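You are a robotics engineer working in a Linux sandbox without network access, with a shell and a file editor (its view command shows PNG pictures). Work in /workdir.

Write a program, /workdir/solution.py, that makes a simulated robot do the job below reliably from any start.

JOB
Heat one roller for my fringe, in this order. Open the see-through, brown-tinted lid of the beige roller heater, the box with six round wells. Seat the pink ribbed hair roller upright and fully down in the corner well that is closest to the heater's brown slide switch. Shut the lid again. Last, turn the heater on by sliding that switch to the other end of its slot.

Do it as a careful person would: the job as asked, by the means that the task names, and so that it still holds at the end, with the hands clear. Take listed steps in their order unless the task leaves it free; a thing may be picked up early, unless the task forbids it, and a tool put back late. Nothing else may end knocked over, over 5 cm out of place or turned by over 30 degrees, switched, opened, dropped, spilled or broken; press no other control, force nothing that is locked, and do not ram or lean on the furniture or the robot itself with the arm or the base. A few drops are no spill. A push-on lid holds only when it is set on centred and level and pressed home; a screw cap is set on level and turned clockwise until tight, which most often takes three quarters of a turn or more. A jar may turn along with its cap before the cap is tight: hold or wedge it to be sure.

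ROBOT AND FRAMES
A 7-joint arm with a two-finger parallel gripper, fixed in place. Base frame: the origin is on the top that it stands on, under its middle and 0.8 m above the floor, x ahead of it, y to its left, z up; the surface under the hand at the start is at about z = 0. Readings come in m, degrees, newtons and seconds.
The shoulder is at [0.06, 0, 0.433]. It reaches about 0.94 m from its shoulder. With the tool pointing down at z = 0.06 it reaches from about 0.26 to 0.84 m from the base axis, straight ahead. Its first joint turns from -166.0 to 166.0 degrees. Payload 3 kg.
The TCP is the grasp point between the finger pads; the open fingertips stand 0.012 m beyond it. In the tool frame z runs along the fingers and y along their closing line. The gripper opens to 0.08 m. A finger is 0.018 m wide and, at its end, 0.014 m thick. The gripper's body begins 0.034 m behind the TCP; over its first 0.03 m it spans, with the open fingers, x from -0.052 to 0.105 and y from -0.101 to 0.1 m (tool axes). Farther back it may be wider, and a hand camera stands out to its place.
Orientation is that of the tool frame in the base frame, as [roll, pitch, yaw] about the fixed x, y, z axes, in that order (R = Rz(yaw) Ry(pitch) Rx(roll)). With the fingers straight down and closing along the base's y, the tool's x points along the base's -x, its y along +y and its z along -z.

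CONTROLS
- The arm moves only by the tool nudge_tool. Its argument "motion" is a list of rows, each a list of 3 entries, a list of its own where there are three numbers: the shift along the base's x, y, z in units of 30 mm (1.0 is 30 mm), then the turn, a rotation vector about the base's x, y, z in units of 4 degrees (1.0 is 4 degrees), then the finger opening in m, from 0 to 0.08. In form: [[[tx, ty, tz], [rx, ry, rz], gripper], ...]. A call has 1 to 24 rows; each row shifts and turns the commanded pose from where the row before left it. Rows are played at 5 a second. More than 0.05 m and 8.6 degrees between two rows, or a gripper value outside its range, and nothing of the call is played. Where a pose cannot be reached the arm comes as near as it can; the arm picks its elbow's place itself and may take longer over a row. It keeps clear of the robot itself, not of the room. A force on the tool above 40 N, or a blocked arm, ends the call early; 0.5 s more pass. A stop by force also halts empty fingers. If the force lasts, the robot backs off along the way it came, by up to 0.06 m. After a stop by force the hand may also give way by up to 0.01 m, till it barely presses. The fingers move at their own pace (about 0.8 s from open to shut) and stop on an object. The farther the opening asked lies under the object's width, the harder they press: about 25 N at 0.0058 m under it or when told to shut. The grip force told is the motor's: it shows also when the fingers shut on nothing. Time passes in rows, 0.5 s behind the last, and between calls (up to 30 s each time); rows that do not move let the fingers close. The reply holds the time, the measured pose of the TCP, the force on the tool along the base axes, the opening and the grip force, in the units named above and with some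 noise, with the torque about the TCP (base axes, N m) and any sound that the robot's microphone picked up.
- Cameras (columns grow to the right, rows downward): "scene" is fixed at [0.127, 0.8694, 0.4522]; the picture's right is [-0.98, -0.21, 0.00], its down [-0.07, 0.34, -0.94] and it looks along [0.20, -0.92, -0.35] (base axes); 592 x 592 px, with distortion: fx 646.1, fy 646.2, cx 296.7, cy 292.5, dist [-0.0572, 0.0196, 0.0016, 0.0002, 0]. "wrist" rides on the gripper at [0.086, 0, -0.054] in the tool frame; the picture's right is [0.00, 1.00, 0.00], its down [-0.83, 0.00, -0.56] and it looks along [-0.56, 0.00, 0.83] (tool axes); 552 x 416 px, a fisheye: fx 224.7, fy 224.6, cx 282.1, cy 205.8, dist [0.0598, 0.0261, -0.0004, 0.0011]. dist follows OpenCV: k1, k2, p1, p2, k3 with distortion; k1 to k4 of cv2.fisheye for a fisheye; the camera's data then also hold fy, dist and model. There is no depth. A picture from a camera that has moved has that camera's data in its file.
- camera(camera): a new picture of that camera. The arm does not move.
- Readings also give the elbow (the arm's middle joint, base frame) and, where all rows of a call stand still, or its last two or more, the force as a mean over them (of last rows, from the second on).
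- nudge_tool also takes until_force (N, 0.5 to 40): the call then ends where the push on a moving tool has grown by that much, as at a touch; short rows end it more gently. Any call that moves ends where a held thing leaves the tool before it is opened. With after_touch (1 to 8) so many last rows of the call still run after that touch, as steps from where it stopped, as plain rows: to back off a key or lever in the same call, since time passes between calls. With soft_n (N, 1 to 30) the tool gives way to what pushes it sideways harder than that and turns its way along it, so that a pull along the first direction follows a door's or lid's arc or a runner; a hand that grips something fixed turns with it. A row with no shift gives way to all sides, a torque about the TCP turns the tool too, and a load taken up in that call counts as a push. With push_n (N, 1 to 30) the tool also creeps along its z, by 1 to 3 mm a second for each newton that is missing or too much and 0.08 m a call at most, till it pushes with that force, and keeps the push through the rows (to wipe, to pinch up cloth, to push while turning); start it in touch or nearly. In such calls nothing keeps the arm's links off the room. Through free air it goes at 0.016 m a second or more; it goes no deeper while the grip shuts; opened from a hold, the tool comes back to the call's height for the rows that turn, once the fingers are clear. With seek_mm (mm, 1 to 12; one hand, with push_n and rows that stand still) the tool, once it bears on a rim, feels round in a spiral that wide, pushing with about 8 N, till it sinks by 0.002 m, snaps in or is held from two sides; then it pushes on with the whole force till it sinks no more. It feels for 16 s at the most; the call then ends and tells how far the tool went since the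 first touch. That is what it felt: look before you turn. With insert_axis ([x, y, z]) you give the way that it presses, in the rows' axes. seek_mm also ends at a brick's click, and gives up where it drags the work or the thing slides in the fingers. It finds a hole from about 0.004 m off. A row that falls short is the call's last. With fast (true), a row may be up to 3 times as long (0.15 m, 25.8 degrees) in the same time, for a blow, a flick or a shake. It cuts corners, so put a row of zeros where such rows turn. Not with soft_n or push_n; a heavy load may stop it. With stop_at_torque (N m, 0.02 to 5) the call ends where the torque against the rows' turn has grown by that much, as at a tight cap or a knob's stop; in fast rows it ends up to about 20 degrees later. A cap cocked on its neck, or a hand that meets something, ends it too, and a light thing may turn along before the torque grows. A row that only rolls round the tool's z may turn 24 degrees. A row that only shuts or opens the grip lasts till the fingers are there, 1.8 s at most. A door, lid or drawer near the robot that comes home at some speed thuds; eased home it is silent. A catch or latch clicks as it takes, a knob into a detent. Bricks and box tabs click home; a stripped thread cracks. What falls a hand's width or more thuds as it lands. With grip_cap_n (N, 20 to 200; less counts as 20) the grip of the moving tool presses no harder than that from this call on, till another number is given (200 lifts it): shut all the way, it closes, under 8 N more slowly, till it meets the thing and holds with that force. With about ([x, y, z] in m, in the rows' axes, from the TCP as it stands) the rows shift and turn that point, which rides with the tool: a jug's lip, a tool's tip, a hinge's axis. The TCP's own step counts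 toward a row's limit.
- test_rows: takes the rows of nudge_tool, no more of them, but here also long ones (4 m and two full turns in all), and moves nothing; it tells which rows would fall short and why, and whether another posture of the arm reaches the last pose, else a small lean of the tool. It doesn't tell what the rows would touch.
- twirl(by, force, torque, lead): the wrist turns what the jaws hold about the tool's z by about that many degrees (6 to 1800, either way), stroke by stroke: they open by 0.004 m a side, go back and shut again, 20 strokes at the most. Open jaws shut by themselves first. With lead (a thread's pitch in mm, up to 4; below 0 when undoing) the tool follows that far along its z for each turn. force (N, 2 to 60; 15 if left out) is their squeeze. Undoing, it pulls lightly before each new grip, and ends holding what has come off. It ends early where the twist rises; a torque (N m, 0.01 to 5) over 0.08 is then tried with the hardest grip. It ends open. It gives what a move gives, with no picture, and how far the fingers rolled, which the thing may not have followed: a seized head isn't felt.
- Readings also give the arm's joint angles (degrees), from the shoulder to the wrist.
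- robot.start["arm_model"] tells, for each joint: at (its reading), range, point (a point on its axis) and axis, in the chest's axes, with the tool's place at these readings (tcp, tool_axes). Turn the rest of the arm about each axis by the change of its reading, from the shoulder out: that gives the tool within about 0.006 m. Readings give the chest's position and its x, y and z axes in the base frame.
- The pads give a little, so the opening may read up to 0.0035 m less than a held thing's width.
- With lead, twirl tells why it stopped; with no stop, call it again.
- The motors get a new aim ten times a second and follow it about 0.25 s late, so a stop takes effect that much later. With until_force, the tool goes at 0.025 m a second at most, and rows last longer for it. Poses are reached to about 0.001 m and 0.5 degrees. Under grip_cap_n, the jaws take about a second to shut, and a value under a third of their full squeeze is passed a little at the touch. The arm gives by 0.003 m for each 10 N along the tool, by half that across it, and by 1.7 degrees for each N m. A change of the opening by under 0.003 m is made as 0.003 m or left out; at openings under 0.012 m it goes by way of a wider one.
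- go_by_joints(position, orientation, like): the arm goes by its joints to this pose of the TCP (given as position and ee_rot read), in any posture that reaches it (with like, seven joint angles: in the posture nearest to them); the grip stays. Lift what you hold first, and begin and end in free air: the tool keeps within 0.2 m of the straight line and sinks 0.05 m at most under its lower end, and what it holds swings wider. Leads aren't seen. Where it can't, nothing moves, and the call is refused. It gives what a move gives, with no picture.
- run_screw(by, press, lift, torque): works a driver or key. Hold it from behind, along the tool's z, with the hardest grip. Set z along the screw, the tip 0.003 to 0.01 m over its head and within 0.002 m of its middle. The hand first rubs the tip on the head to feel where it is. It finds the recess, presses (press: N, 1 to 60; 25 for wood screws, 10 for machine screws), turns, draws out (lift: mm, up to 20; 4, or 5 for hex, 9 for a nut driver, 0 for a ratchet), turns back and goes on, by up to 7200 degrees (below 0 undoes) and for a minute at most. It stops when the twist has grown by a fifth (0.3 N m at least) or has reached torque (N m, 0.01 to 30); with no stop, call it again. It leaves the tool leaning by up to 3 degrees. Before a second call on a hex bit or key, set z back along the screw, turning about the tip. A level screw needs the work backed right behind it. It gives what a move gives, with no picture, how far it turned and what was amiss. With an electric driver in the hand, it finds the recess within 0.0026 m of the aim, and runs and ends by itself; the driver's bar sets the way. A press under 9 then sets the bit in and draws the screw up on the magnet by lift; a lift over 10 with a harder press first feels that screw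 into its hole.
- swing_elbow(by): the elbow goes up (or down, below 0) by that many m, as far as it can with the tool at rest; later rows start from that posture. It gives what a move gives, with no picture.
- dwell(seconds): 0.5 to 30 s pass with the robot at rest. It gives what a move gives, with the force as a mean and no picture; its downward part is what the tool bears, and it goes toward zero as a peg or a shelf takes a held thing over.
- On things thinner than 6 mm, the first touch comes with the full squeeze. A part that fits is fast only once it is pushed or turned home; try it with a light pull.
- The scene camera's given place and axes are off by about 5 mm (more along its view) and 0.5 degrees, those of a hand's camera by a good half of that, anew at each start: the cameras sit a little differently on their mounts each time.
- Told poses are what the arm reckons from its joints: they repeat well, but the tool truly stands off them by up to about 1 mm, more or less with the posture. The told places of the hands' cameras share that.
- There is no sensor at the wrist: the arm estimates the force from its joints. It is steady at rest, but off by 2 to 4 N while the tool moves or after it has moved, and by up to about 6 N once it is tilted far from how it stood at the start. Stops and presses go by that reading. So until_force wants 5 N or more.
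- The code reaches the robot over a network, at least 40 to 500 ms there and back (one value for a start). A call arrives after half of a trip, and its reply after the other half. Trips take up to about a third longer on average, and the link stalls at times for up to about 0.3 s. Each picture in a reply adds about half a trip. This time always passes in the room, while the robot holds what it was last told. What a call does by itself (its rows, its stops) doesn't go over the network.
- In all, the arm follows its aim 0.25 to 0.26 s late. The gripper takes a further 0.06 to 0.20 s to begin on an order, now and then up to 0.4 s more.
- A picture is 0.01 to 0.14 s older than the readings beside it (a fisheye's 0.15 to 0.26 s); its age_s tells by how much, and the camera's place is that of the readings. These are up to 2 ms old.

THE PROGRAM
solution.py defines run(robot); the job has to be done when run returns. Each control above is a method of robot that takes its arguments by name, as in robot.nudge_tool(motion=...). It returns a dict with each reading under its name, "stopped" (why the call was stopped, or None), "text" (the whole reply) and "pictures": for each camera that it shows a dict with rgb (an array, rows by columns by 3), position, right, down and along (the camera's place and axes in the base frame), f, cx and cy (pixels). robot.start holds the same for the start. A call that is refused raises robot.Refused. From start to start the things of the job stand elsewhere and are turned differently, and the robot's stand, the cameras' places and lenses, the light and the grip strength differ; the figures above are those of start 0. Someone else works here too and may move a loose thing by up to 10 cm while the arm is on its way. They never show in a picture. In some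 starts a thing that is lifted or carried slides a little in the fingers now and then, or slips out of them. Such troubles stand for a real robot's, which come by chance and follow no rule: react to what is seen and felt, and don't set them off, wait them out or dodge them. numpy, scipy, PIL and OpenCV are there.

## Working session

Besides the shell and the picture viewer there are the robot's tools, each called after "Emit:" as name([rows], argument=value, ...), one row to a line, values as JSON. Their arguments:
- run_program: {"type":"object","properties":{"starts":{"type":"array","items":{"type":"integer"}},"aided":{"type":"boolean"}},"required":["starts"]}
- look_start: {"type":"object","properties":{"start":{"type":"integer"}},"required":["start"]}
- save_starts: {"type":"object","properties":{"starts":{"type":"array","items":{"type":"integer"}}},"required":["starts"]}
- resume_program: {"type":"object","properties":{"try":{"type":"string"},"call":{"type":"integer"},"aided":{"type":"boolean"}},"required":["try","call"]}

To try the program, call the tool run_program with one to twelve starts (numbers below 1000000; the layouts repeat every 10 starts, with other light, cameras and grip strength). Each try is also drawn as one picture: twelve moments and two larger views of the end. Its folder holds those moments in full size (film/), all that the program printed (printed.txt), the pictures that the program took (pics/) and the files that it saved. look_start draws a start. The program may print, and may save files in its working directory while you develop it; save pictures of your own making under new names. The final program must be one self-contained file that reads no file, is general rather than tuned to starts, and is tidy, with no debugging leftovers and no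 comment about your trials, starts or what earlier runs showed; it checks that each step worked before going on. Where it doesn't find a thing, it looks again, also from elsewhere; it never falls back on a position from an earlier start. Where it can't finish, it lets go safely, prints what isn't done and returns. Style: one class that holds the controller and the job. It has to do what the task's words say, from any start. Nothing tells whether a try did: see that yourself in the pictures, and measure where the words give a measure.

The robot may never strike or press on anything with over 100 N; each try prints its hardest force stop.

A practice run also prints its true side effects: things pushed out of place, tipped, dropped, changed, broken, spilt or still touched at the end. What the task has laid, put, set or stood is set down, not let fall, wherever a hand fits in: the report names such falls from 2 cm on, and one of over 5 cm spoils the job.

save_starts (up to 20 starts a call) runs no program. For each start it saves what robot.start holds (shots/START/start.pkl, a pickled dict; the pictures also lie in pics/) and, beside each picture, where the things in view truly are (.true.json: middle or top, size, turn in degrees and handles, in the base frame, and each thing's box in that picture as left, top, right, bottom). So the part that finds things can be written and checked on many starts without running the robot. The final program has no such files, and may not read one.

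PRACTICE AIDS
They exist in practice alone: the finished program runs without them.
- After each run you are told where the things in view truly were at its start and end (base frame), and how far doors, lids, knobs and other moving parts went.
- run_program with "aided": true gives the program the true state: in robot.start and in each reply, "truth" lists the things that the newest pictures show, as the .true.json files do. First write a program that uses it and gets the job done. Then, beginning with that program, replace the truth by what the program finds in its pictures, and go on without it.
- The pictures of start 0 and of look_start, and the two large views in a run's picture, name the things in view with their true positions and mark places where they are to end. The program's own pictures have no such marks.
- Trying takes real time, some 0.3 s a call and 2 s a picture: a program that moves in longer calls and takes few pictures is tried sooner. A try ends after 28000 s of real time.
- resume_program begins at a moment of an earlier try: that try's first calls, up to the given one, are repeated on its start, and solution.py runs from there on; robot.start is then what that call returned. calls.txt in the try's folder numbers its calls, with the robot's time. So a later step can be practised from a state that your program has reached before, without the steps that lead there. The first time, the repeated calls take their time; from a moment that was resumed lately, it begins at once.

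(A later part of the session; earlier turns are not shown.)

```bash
    wrap('fit_heater', heater); wrap('calibrate_on_pads', lambda r, a: job.mount[:3, 3]); wrap('spot_lid', lambda r, a: r)
    wrap('match_ledge', lambda r, a: None if r is None else (r[:3, 3], round(np.degrees(np.arctan2(r[1, 0], r[0, 0])))))
    wrap('measure_lid', lambda r, a: (r, rec.T.get('roller heater lid', {}).get('now'), last['s']))
    wrap('measure_knob', lambda r, a: (r, rec.T.get('roller heater switch', {}).get('now'), last['s']))
    wrap('best_roller', lambda r, a: round(float(r[0]), 2)); wrap('fit_roller', rol)
    wrap('roller_in_hand', lambda r, a: desc(r)); wrap('limber', lambda r, a: ''); wrap('survey', lambda r, a: (job.mount[:3, 3], cv2.Rodrigues(job.mount[:3, :3])[0].ravel()))
def run(robot):
    rec = Rec(robot); job = RollerHeaterJob(rec); rec.job = job; instrument(job, rec)
    try: job.run()
    except Exception: traceback.print_exc(file=__import__('sys').stdout)
    finally:
        if not getattr(robot, 'replay', False): pickle.dump(rec.log, open('log.pkl', 'wb'))
E
cat > mkdev.sh <<'E'
#!/bin/bash
cat job.py dev.py $1 > solution.py
E
chmod +x mkdev.sh; ./mkdev.sh
cat > t0.py <<'E'
import sys,time
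from job import *
from tr import start,truth
np.set_printoptions(precision=4,suppress=True,linewidth=200)
for i in range(20):
    s=start(i); j=RollerHeaterJob(SimpleNamespace(start=s)); t=time.time()
    j.calibrate_on_pads([j.view_of(s['pictures']['wrist'])]); t1=time.time()-t
    V=[j.view_of(p) for p in s['pictures'].values()]; c=np.array(truth(i)['roller heater lid']['centre'])
    sp=j.spot_lid(V); t=time.time(); g=j.match_ledge(V[1],sp[0])
    print(i,j.mount[:3,3],round(t1,1),[np.round((p-c)[:2],3) for p in sp],[np.round((p-c)[:2],3) for p in j.spot_lid(V[:1])],None if g is None else (g[:2,3],round(np.degrees(np.arctan2(g[1,0],g[0,0]))),j.fit_heater([V[1]],g)),round(time.time()-t,1))
E
python3 t0.py
```

```text
0 [-0.0015 -0.0045 -0.004 ] 0.8 [array([-0.005, -0.003]), array([-0.125,  0.087]), array([-0.475, -0.483])] [array([-0.005, -0.013]), array([-0.095,  0.107]), array([-0.475, -0.483])] (array([0.1773, 0.1425]), 111, False) 0.6
1 [-0.0025 -0.001   0.004 ] 0.8 [array([-0.005,  0.007]), array([-0.145,  0.067]), array([0.235, 0.267])] [array([-0.015,  0.017]), array([-0.135,  0.107])] (array([0.1666, 0.11  ]), 114, False) 0.7
2 [ 0.0035 -0.003  -0.001 ] 0.8 [array([-0.01 , -0.008]), array([-0.83 , -0.588]), array([-0.76 , -0.448])] [array([-0.01 , -0.018]), array([-0.83 , -0.588]), array([-0.76 , -0.448])] (array([0.1339, 0.1138]), 135, False) 0.6
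3 [-0.001  -0.0055 -0.0055] 0.9 [array([-0.01 ,  0.002]), array([-0.03 ,  0.152]), array([0.24 , 0.272])] [array([-0.01 , -0.008]), array([-0.07 ,  0.132]), array([-0.01 , -0.158])] (array([0.4  , 0.332]), 180, False) 0.7
4 [-0.002  -0.0035 -0.0045] 0.9 [array([-0.015, -0.004]), array([-0.025,  0.146]), array([-0.515, -0.514])] [array([-0.005, -0.024]), array([-0.065,  0.116]), array([ 0.245, -0.634])] (array([0.4072, 0.267 ]), -135, True) 0.7
5 [-0.0025 -0.0015 -0.0035] 1.5 [array([-0.01 , -0.008]), array([-0.1  ,  0.112]), array([0.24 , 0.272])] [array([ 0.   , -0.018]), array([-0.06 ,  0.122]), array([ 0.15 , -0.028])] (array([0.166 , 0.1667]), 93, False) 1.5
6 [-0.002  -0.0005 -0.007 ] 1.1 [array([0.015, 0.017]), array([-1.205, -0.323]), array([-1.065, -0.253])] [array([0.035, 0.047]), array([-1.205, -0.323]), array([-1.065, -0.253])] (array([0.4061, 0.1943]), -135, True) 0.7
7 [-0.001   0.0005 -0.001 ] 0.9 [array([-0.01 , -0.008]), array([-0.83 , -0.848]), array([-0.78 , -0.698])] [array([-0.01 , -0.028]), array([-0.83 , -0.848]), array([-0.07 ,  0.112])] (array([0.1214, 0.175 ]), 111, False) 0.7
8 [-0.0015 -0.003   0.003 ] 0.9 [array([-0.015, -0.003]), array([-1.215, -0.223]), array([-1.065, -0.173])] [array([-0.035, -0.013]), array([-1.215, -0.223]), array([-1.065, -0.173])] (array([0.41 , 0.197]), -135, True) 0.6
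9 [-0.001 -0.005 -0.   ] 0.9 [array([-0.005,  0.007]), array([-0.145,  0.067])] [array([-0.015,  0.007]), array([-0.155,  0.067]), array([-0.035,  0.157])] (array([0.1764, 0.113 ]), 117, False) 0.6
10 [0.0025 0.0005 0.0015] 0.9 [array([-0.015, -0.013]), array([-0.015,  0.137]), array([-0.605, -0.393])] [array([-0.015, -0.023]), array([-0.025,  0.127]), array([-0.605, -0.393])] (array([0.4086, 0.1969]), -135, True) 0.7
11 [-0.     -0.0015 -0.0015] 0.9 [array([-0.005,  0.007]), array([-0.155, -0.003]), array([0.115, 0.097])] [array([0.005, 0.007]), array([-0.145,  0.027]), array([ 0.015, -0.143])] (array([0.294, 0.326]), -90, True) 0.7
12 [ 0.0015 -0.      0.0015] 1.3 [array([-0.01 , -0.008]), array([-0.1  ,  0.112]), array([-0.66 , -0.228])] [array([-0.02 , -0.008]), array([-0.03 ,  0.142]), array([-0.66 , -0.228])] (array([0.1912, 0.2388]), 99, False) 1.0
13 [-0.     -0.002   0.0025] 1.3 [array([0.   , 0.002]), array([-0.15 ,  0.032]), array([0.15 , 0.002])] [array([0.02 , 0.002]), array([-0.13 ,  0.022]), array([ 0.03 , -0.148])] (array([0.3787, 0.2285]), -135, True) 1.0
14 [ 0.0005 -0.0025  0.004 ] 1.3 [array([0.005, 0.006]), array([-0.145,  0.026])] [array([0.005, 0.006]), array([-0.145,  0.026]), array([-0.295, -0.014])] (array([0.4116, 0.2671]), -135, True) 1.0
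15 [ 0.001  -0.     -0.0045] 1.3 [array([-0.01 , -0.008]), array([-0.66 , -0.208]), array([-0.03 ,  0.142])] [array([-0.02 , -0.008]), array([-0.05 ,  0.142]), array([-0.66 , -0.208])] (array([0.3729, 0.2312]), -135, True) 1.0
16 [-0.0015 -0.0025  0.005 ] 1.3 [array([0.005, 0.007]), array([-0.145,  0.017])] [array([0.005, 0.017]), array([-0.145,  0.027]), array([ 0.005, -0.133])] (array([0.4116, 0.1942]), -135, True) 1.0
17 [-0.0025 -0.0025  0.0025] 1.4 [array([-0.03 , -0.018]), array([-0.98 , -0.748]), array([-0.01 ,  0.132])] [array([-0.03 , -0.018]), array([-0.04 ,  0.132]), array([-0.98 , -0.748])] (array([0.3971, 0.0921]), 21, True) 1.1
18 [-0.0005  0.001  -0.002 ] 1.6 [array([-0.015, -0.023]), array([-1.185, -0.403]), array([-1.055, -0.313])] [array([-0.015, -0.053]), array([-0.095,  0.077]), array([-1.185, -0.403])] (array([0.2986, 0.1731]), -108, False) 1.0
19 [-0.      0.0015 -0.    ] 1.0 [array([-0.015,  0.007]), array([-0.915, -0.703]), array([-0.695, -0.213])] [array([-0.015,  0.017]), array([-0.075,  0.157]), array([-0.915, -0.703])] (array([0.3768, 0.4681]), -15, True) 0.8
```

```bash
cd /workdir && ls && wc -l job.py dev.py && sed -n 1,420p job.py
```

```text
ba.pkl
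ba.py
ba2.py
base_dev.py
dev.py
e1.py
e2.py
e3.py
iktest.py
job.py
kin.py
mk.sh
mkdev.sh
mont.py
ov.py
pics
runs
shots
solution.py
sp.sh
start0
t0.py
tr.py
v
vis.py
  918 job.py
   67 dev.py
  985 total
"""Heat one hair roller: open the heater's lid, seat the roller, shut the lid, switch on.

Poses are 4 x 4 matrices in the base frame. The heater's frame has its origin on the table under
the middle of the body, x to the right as seen from the front, y to the hinge and z up.
Things are found by their colour first and then measured by fitting their outlines to the edges
in the pictures of the wrist camera, whose mount is calibrated on the finger pads.
"""
from types import SimpleNamespace

import cv2
import numpy as np
from scipy.ndimage import gaussian_filter1d
from scipy.optimize import least_squares
from scipy.spatial.transform import Rotation

X, Y, Z = np.eye(3)

# The heater's shape, in its own frame (m).
LEDGE_Z = 0.0537
PLATE = (0.0436, 0.0816, -0.0756, -0.0597)
LAMPS = ((-0.0706, -0.0679, 0.0544), (-0.0506, -0.0679, 0.0544))
LAMP_RADIUS = 0.0037
KNOB = ((0.048, -0.0733, 0.05), (0.0595, -0.0621, 0.0652))
KNOB_TRAVEL = 0.018
WELLS = np.array([(x, y, 0.0531) for x in (-0.0616, 0, 0.0616) for y in (-0.0127, 0.047)])
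WELL_RADII = (0.019, 0.0224)
WELL_FLOOR = 0.03
HINGE = np.array([0, 0.0905, 0.0575])
LID = ((-0.1025, -0.0445, 0.0555), (0.1025, 0.0855, 0.1095))
TAB = ((-0.02, -0.043, 0.109), (0.02, -0.035, 0.126))
TAB_HOLD = np.array([0, -0.039, 0.124])
LID_OPEN = 90

# The roller's shape (m).
ROLLER_RADIUS = 0.0165
ROLLER_HALF = 0.0333
ROLLER_HOLD = 0.05

# The finger pads, in the tool frame (m).
PAD_SIDE, PAD_THICK, PAD_BACK, PAD_TIP = 0.0094, 0.0096, -0.003, 0.0116
PAD_MIDDLE = 0.003
WIDE = 0.08


def unit(v):
    v = np.asarray(v, float)
    return v / np.maximum(np.linalg.norm(v, axis=-1, keepdims=True), 1e-12)


def frame(shift=(0, 0, 0), turn=(0, 0, 0)):
    """The pose with this shift and this rotation vector (radians)."""
    pose = np.eye(4)
    pose[:3, :3] = cv2.Rodrigues(np.array(turn, float))[0]
    pose[:3, 3] = shift
    return pose


def turned(axis, degrees, about=(0, 0, 0)):
    return frame(about, np.radians(degrees) * axis) @ frame(-np.asarray(about, float))


def inverse(pose):
    return np.linalg.inv(pose)


def place(pose, points):
    return np.asarray(points, float) @ pose[:3, :3].T + pose[:3, 3]


def difference(start, end):
    """The shift and the rotation vector, in base axes, that lead from one pose to the other."""
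    return end[:3, 3] - start[:3, 3], Rotation.from_matrix(end[:3, :3] @ start[:3, :3].T).as_rotvec()


def between(start, poses, step, turn=7.0):
    """The straight ways through the poses, cut into steps of at most step (m) and turn (degrees)."""
    way = []
    for end in poses:
        shift, spin = difference(start, end)
        count = int(np.ceil(max(np.linalg.norm(shift) / step, np.degrees(np.linalg.norm(spin)) / turn, 1)))
        for share in np.arange(1, count + 1) / count:
            pose = frame(turn=spin * share) @ start
            pose[:3, 3] = start[:3, 3] + shift * share
            way.append(pose)
        start = end
    return way


def along(centre, axis):
    """A pose at this centre whose z is this axis."""
    axis = unit(axis) * (1 if axis[2] >= 0 else -1)
    return frame(centre, unit(np.cross(Z, axis)) * np.arccos(min(axis[2], 1.0)))


def slant(axis):
    """The angle of an axis to the vertical, in degrees."""
    return np.degrees(np.arccos(min(abs(axis[2]), 1.0)))


def grid(*ranges):
    return np.stack(np.meshgrid(*ranges, indexing="ij"), -1).reshape(-1, len(ranges))


# An edge is an array of samples: each has a point, the tangent there and the outward direction.

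def line_edge(start, end, count, outward):
    points = np.linspace(start, end, count)
    return np.stack(np.broadcast_arrays(points, unit(np.subtract(end, start)), outward), 1)


def ring_edge(centre, radius, count, sense=1):
    angles = np.linspace(0, 2 * np.pi, count, endpoint=False)[:, None]
    spokes = np.cos(angles) * X + np.sin(angles) * Y
    return np.stack([centre + radius * spokes, np.cross(Z, spokes), sense * spokes], 1)


def outline(core, face_a, face_b, rounding, eye):
    """The samples of a rounded edge between two faces that lie on the outline seen from the eye."""
    sight = eye - core[:, 0]
    outward = unit(np.cross(core[:, 1], sight))
    outward *= np.sign((outward * (face_a + face_b)).sum(1))[:, None]
    seen = (face_a * sight).sum(1) * (face_b * sight).sum(1) < 0
    return np.stack([core[:, 0] + rounding * outward, core[:, 1], outward], 1)[seen]


def box_outline(box, rounding, count, eye):
    middle, half = np.mean(box, 0), np.subtract(box[1], box[0]) / 2 - rounding
    edges = []
    for run, first, second in ((X, Y, Z), (Y, Z, X), (Z, X, Y)):
        for a, b in grid((-1, 1), (-1, 1)):
            corner = middle + half * (a * first + b * second)
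            core = line_edge(corner - 0.85 * half * run, corner + 0.85 * half * run, count, first)
            edges.append(outline(core, a * first, b * second, rounding, eye))
    return np.concatenate(edges)


def roller_outline(eye):
    rounding = 0.0012
    edges = []
    for end in (-1, 1):
        core = ring_edge(end * (ROLLER_HALF - rounding) * Z, ROLLER_RADIUS - rounding, 40)
        edges.append(outline(core, core[:, 2], end * Z, rounding, eye))
    return np.concatenate(edges)


def knob_outline(eye):
    edges = box_outline(KNOB, 0.001, 6, eye)
    return edges[edges[:, 0, 2] > LEDGE_Z + 0.003]


def lid_outline(eye):
    return np.concatenate([box_outline(LID, 0.003, 12, eye), box_outline(TAB, 0.003, 10, eye)])


def ledge_edges(_eye):
    """The rims of the switch plate and of the lamps; the outward side is the brighter one."""
    left, right, front, back = PLATE
    z = LEDGE_Z
    return np.concatenate([
        line_edge((left + 0.002, front, z), (right - 0.002, front, z), 10, -Y),
        line_edge((left + 0.002, back, z), (right - 0.002, back, z), 6, Y),
        line_edge((left, front + 0.002, z), (left, back - 0.002, z), 4, -X),
        line_edge((right, front + 0.002, z), (right, back - 0.002, z), 4, X),
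        *(ring_edge(lamp, LAMP_RADIUS, 8) for lamp in LAMPS)])


def well_edges(_eye):
    """Both sides of the wells' bright rims."""
    return np.concatenate([ring_edge(well, radius, 16, sense)
                           for well in WELLS for radius, sense in zip(WELL_RADII, (1, -1))])


def pad_edges(opening):
    """The rims of the black finger pads, in the tool frame."""
    edges = []
    for side in (-1, 1):
        inner, outer, joint = (side * (opening / 2 + d) for d in (0.0025, 0.0065, PAD_THICK))
        edges += [line_edge((PAD_SIDE, joint, -0.001), (PAD_SIDE, joint, 0.009), 7, side * Y),
                  line_edge((PAD_SIDE, inner, PAD_TIP), (PAD_SIDE, outer, PAD_TIP), 4, Z),
                  line_edge((-PAD_SIDE, inner, PAD_BACK), (-PAD_SIDE, outer, PAD_BACK), 3, -X)]
    return np.concatenate(edges)


def project(view, points):
    """The pixels of points that are given in the camera's frame."""
    x, y, z = np.moveaxis(points, -1, 0)
    k = view.dist
    if view.fisheye:
        radius = np.hypot(x, y) + 1e-12
        angle = np.minimum(np.arctan2(radius, z), 1.6)
        square = angle * angle
        gain = angle * (1 + square * (k[0] + square * (k[1] + square * (k[2] + square * k[3])))) / radius
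        u, v = x * gain, y * gain
    else:
        a, b = (np.clip(c / np.maximum(z, 1e-6), -1.2, 1.2) for c in (x, y))
        square = a * a + b * b
        gain = 1 + square * (k[0] + square * (k[1] + square * k[4]))
        u = a * gain + 2 * k[2] * a * b + k[3] * (square + 2 * a * a)
        v = b * gain + 2 * k[3] * a * b + k[2] * (square + 2 * b * b)
    return np.stack([u, v], -1) * view.focal + view.centre


def sample(image, pixels):
    """The image's values at these pixels; zero outside of it."""
    flat = pixels.reshape(-1, 2).astype(np.float32)
    padded = np.concatenate([flat, np.zeros((1024 - len(flat) % 1024, 2), np.float32)]).reshape(-1, 1024, 2)
    values = cv2.remap(image, padded, None, cv2.INTER_LINEAR).reshape(-1, *image.shape[2:])
    return values[:len(flat)].reshape(*pixels.shape[:-1], *image.shape[2:])


def edge_pixels(view, pose, edges):
    """The pixels of an edge whose frame has this pose in the camera's, and its outward normals."""
    at, ahead, outside = (project(view, place(pose, edges[:, 0] + 1e-4 * step))
                          for step in (0, edges[:, 1], edges[:, 2]))
    normals = unit((ahead - at)[:, ::-1] * (1, -1))
    return at, normals * np.sign(((outside - at) * normals).sum(1))[:, None]


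def find_steps(image, pixels, normals, reach):
    """How far along each normal the image rises most steeply, and how steep it is there."""
    offsets = np.arange(-reach - 2, reach + 2.01, 0.5)
    lines = pixels[:, None] + normals[:, None] * offsets[:, None]
    sideways = (normals[:, ::-1] * (1, -1))[:, None]
    profile = np.mean([sample(image, lines + s * sideways) for s in (-1, 0, 1)], 0)
    slope = 2 * gaussian_filter1d(profile, 1.4, axis=1, order=1)
    if slope.ndim == 3:
        shade = slope.mean(2)
        slope = np.sqrt(shade ** 2 + 6 * ((slope - shade[..., None]) ** 2).sum(2))
    peak = np.argmax(slope[:, 4:-4], 1) + 4
    before, top, after = (slope[np.arange(len(peak)), peak + d] for d in (-1, 0, 1))
    real = (top >= before) & (top >= after)
    finer = 0.25 * (before - after) / np.minimum(before - 2 * top + after, -1e-9)
    return offsets[peak] + finer * real, top * real


class RollerHeaterJob:
    """The robot's controller and the job that it does."""

    def __init__(self, robot):
        self.robot = robot
        self.state = robot.start
        self.opening = WIDE
        arm, chest = robot.start["arm_model"], np.array(robot.start["chest position"])
        self.joint_zero = np.array(arm["at"], float)
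        self.joint_range = np.array(arm["range"], float)
        self.joint_points = np.array(arm["point"]) + chest
        self.joint_axes = unit(arm["axis"])
        self.tool_zero = frame(np.add(arm["tcp"], chest), Rotation.from_matrix(np.transpose(arm["tool_axes"])).as_rotvec())
        self.camera_in_tool = inverse(self.tool) @ self.told_pose(robot.start["pictures"]["wrist"])
        self.mount = np.eye(4)
        self.heater = None
        self.lid_angle = 0.0
        self.surveys = []

    # ------------------------------------------------------------------ the arm

    @property
    def tool(self):
        turn = Rotation.from_euler("xyz", self.state["ee_rot"], degrees=True)
        return frame(self.state["position"], turn.as_rotvec())

    @property
    def width(self):
        return self.state["gripper_width"]

    @property
    def force(self):
        return np.array(self.state["force"])

    def play(self, start, way, **options):
        """Make the steps from start along the way; False if the robot stopped early."""
        rows = []
        for pose in way:
            shift, spin = difference(start, pose)
            rows.append([(shift / 0.03).tolist(), (np.degrees(spin) / 4).tolist(), self.opening])
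            start = pose
        for first in range(0, len(rows), 24):
            self.state = self.robot.nudge_tool(motion=rows[first:first + 24], **options)
            if self.state["stopped"]:
                return False
        return True

    def move(self, *poses, step=0.03, **options):
        return self.play(self.tool, between(self.tool, poses, step), **options)

    def travel(self, *poses, step=0.03):
        """Move through free air and make sure that the hand arrives."""
        for _ in range(2):
            if not self.move(*poses, step=step):
                raise RuntimeError(f"the arm was stopped on its way ({self.state['stopped']})")
            shift, spin = difference(self.tool, poses[-1])
            if np.linalg.norm(shift) < 0.004 and np.linalg.norm(spin) < 0.03:
                return
            poses = poses[-1:]
        raise RuntimeError("the arm does not reach a pose that it needs")

    def trim(self, pose):
        """Take out what is left of the error at the end of a move."""
        for _ in range(2):
            if np.linalg.norm(difference(self.tool, pose)[0]) > 0.0005:
                self.move(pose)

    def set_jaws(self, opening, squeeze=25):
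        self.opening = opening
        self.play(self.tool, [self.tool] * 2, grip_cap_n=squeeze)

    def kinematics(self, joints):
        """The tool's pose, its Jacobian and the joints' places at these joint angles."""
        link, points, axes = np.eye(4), [], []
        for point, axis, angle in zip(self.joint_points, self.joint_axes, joints - self.joint_zero):
            points.append(place(link, point))
            axes.append(link[:3, :3] @ axis)
            link = link @ turned(axis, angle, point)
        pose = link @ self.tool_zero
        return pose, np.hstack([np.cross(axes, pose[:3, 3] - points), axes]).T, np.array(points)

    def joints_for(self, pose, joints):
        """The joint angles at a near pose, found as the robot finds them: by the least motion."""
        for _ in range(2):
            reached, jacobian, _ = self.kinematics(joints)
            error = np.concatenate(difference(reached, pose))
            joints = joints + np.degrees(jacobian.T @ np.linalg.solve(jacobian @ jacobian.T + 1e-6 * np.eye(6), error))
        return joints

    def margin(self, joints, way):
        """How many degrees of room the joints keep along the way, from this posture on."""
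        least = 25.0
        for pose in way:
            before, joints = joints, self.joints_for(pose, joints)
            room = np.minimum(joints - self.joint_range[:, 0], self.joint_range[:, 1] - joints)
            room[3] *= 2
            least = min(least, room.min(), 45 - np.abs(joints - before).max())
            if self.heater is not None:
                elbow = place(inverse(self.heater), self.kinematics(joints)[2][3])
                least = min(least, 200 * (HINGE[1] - elbow[1]), 200 * (elbow[2] - 0.45))
            if least < -20:
                break
        return least

    def swing(self, joints, sense):
        """The postures that the elbow passes as it swings one way while the tool stands still."""
        pose, jacobian, _ = self.kinematics(joints)
        heading = np.linalg.svd(jacobian)[2][-1] * sense
        postures = []
        while len(postures) < 50:
            free = np.linalg.svd(self.kinematics(joints)[1])[2][-1]
            heading = free * np.sign(free @ heading)
            joints = self.joints_for(pose, joints + 8 * heading)
            if np.any(joints < self.joint_range[:, 0]) or np.any(joints > self.joint_range[:, 1]):
                break
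            postures.append(joints)
        return postures

    def limber(self, *poses):
        """In free air: swing the elbow to where the arm follows the coming poses with most room."""
        way = between(self.tool, poses, 0.02, 6)
        joints = np.array(self.state["joint angles"], float)
        best, chain = self.margin(joints, way) + 3, []
        if best > 18:
            return
        for sense in (1, -1):
            postures = self.swing(joints, sense)
            for count in range(2, len(postures) + 1, 2):
                worth = self.margin(postures[count - 1], way) - 0.1 * count
                if worth > best:
                    best, chain = worth, postures[:count]
        pose = self.tool
        for posture, following in zip(chain, chain[1:] + [None]):
            if following is not None:
                midway = self.kinematics((joints + following) / 2)[0]
                if np.linalg.norm(difference(pose, midway)[0]) < 0.008:
                    continue
            angles = Rotation.from_matrix(pose[:3, :3]).as_euler("xyz", degrees=True)
            try:
                self.state = self.robot.go_by_joints(position=pose[:3, 3].tolist(), orientation=angles.tolist(),
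                                                     like=posture.tolist())
            except self.robot.Refused:
                return
            joints = posture

    def hand_at(self, point, tilt=0.0, yaw=0.0, reach=0.0):
        """The tool's pose with its point at this reach on a point of the heater's frame.

        The fingers point down and close along the heater's x, with the camera in front;
        tilt leans the hand to the front and yaw turns it about the vertical.
        """
        down = turned(unit(X - Y), 180)
        return self.heater @ frame(point) @ turned(Z, yaw) @ turned(X, tilt) @ down @ frame(-reach * Z)

    # ------------------------------------------------------------------ the cameras

    @staticmethod
    def told_pose(picture):
        axes = np.transpose([picture["right"], picture["down"], picture["along"]])
        return frame(picture["position"], Rotation.from_matrix(axes).as_rotvec())

    def view_of(self, picture):
        """A picture with its camera, its channels and the mask of where it shows the room."""
        rgb = picture["rgb"].astype(np.float32)
        view = SimpleNamespace(
            told=self.told_pose(picture), fisheye=picture["model"] == "fisheye", dist=np.array(picture["dist"]),
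            focal=np.array([picture["f"], picture["fy"]]), centre=np.array([picture["cx"], picture["cy"]]),
            opening=self.width, clear=np.ones(rgb.shape[:2], np.float32))
        if view.fisheye:
            self.mask_hand(view)
        view.clear[:3] = view.clear[-3:] = view.clear[:, :3] = view.clear[:, -3:] = 0
        room = view.clear > 0
        view.colour = rgb / np.median(rgb[room], 0).clip(8).astype(np.float32)
        view.grey = view.colour @ np.float32([0.2, 0.5, 0.3])
        red, green, blue = np.moveaxis(np.log(cv2.GaussianBlur(view.colour, (0, 0), 0.8) + 0.08), 2, 0)
        view.pink, view.warm = red + blue - 2 * green, red - blue
        view.pink -= np.median(view.pink[room])
        view.not_pink = -view.pink
        return view

    def mask_hand(self, view):
        rows, columns = np.indices(view.clear.shape)
        view.clear[np.hypot(columns - view.centre[0], rows - view.centre[1]) > 1.19 * view.focal[0]] = 0
        to_camera = inverse(self.camera_in_tool @ self.mount)
        body = project(view, place(to_camera, np.linspace((0.021, -0.12, -0.032), (0.021, 0.12, -0.032), 20)))
```

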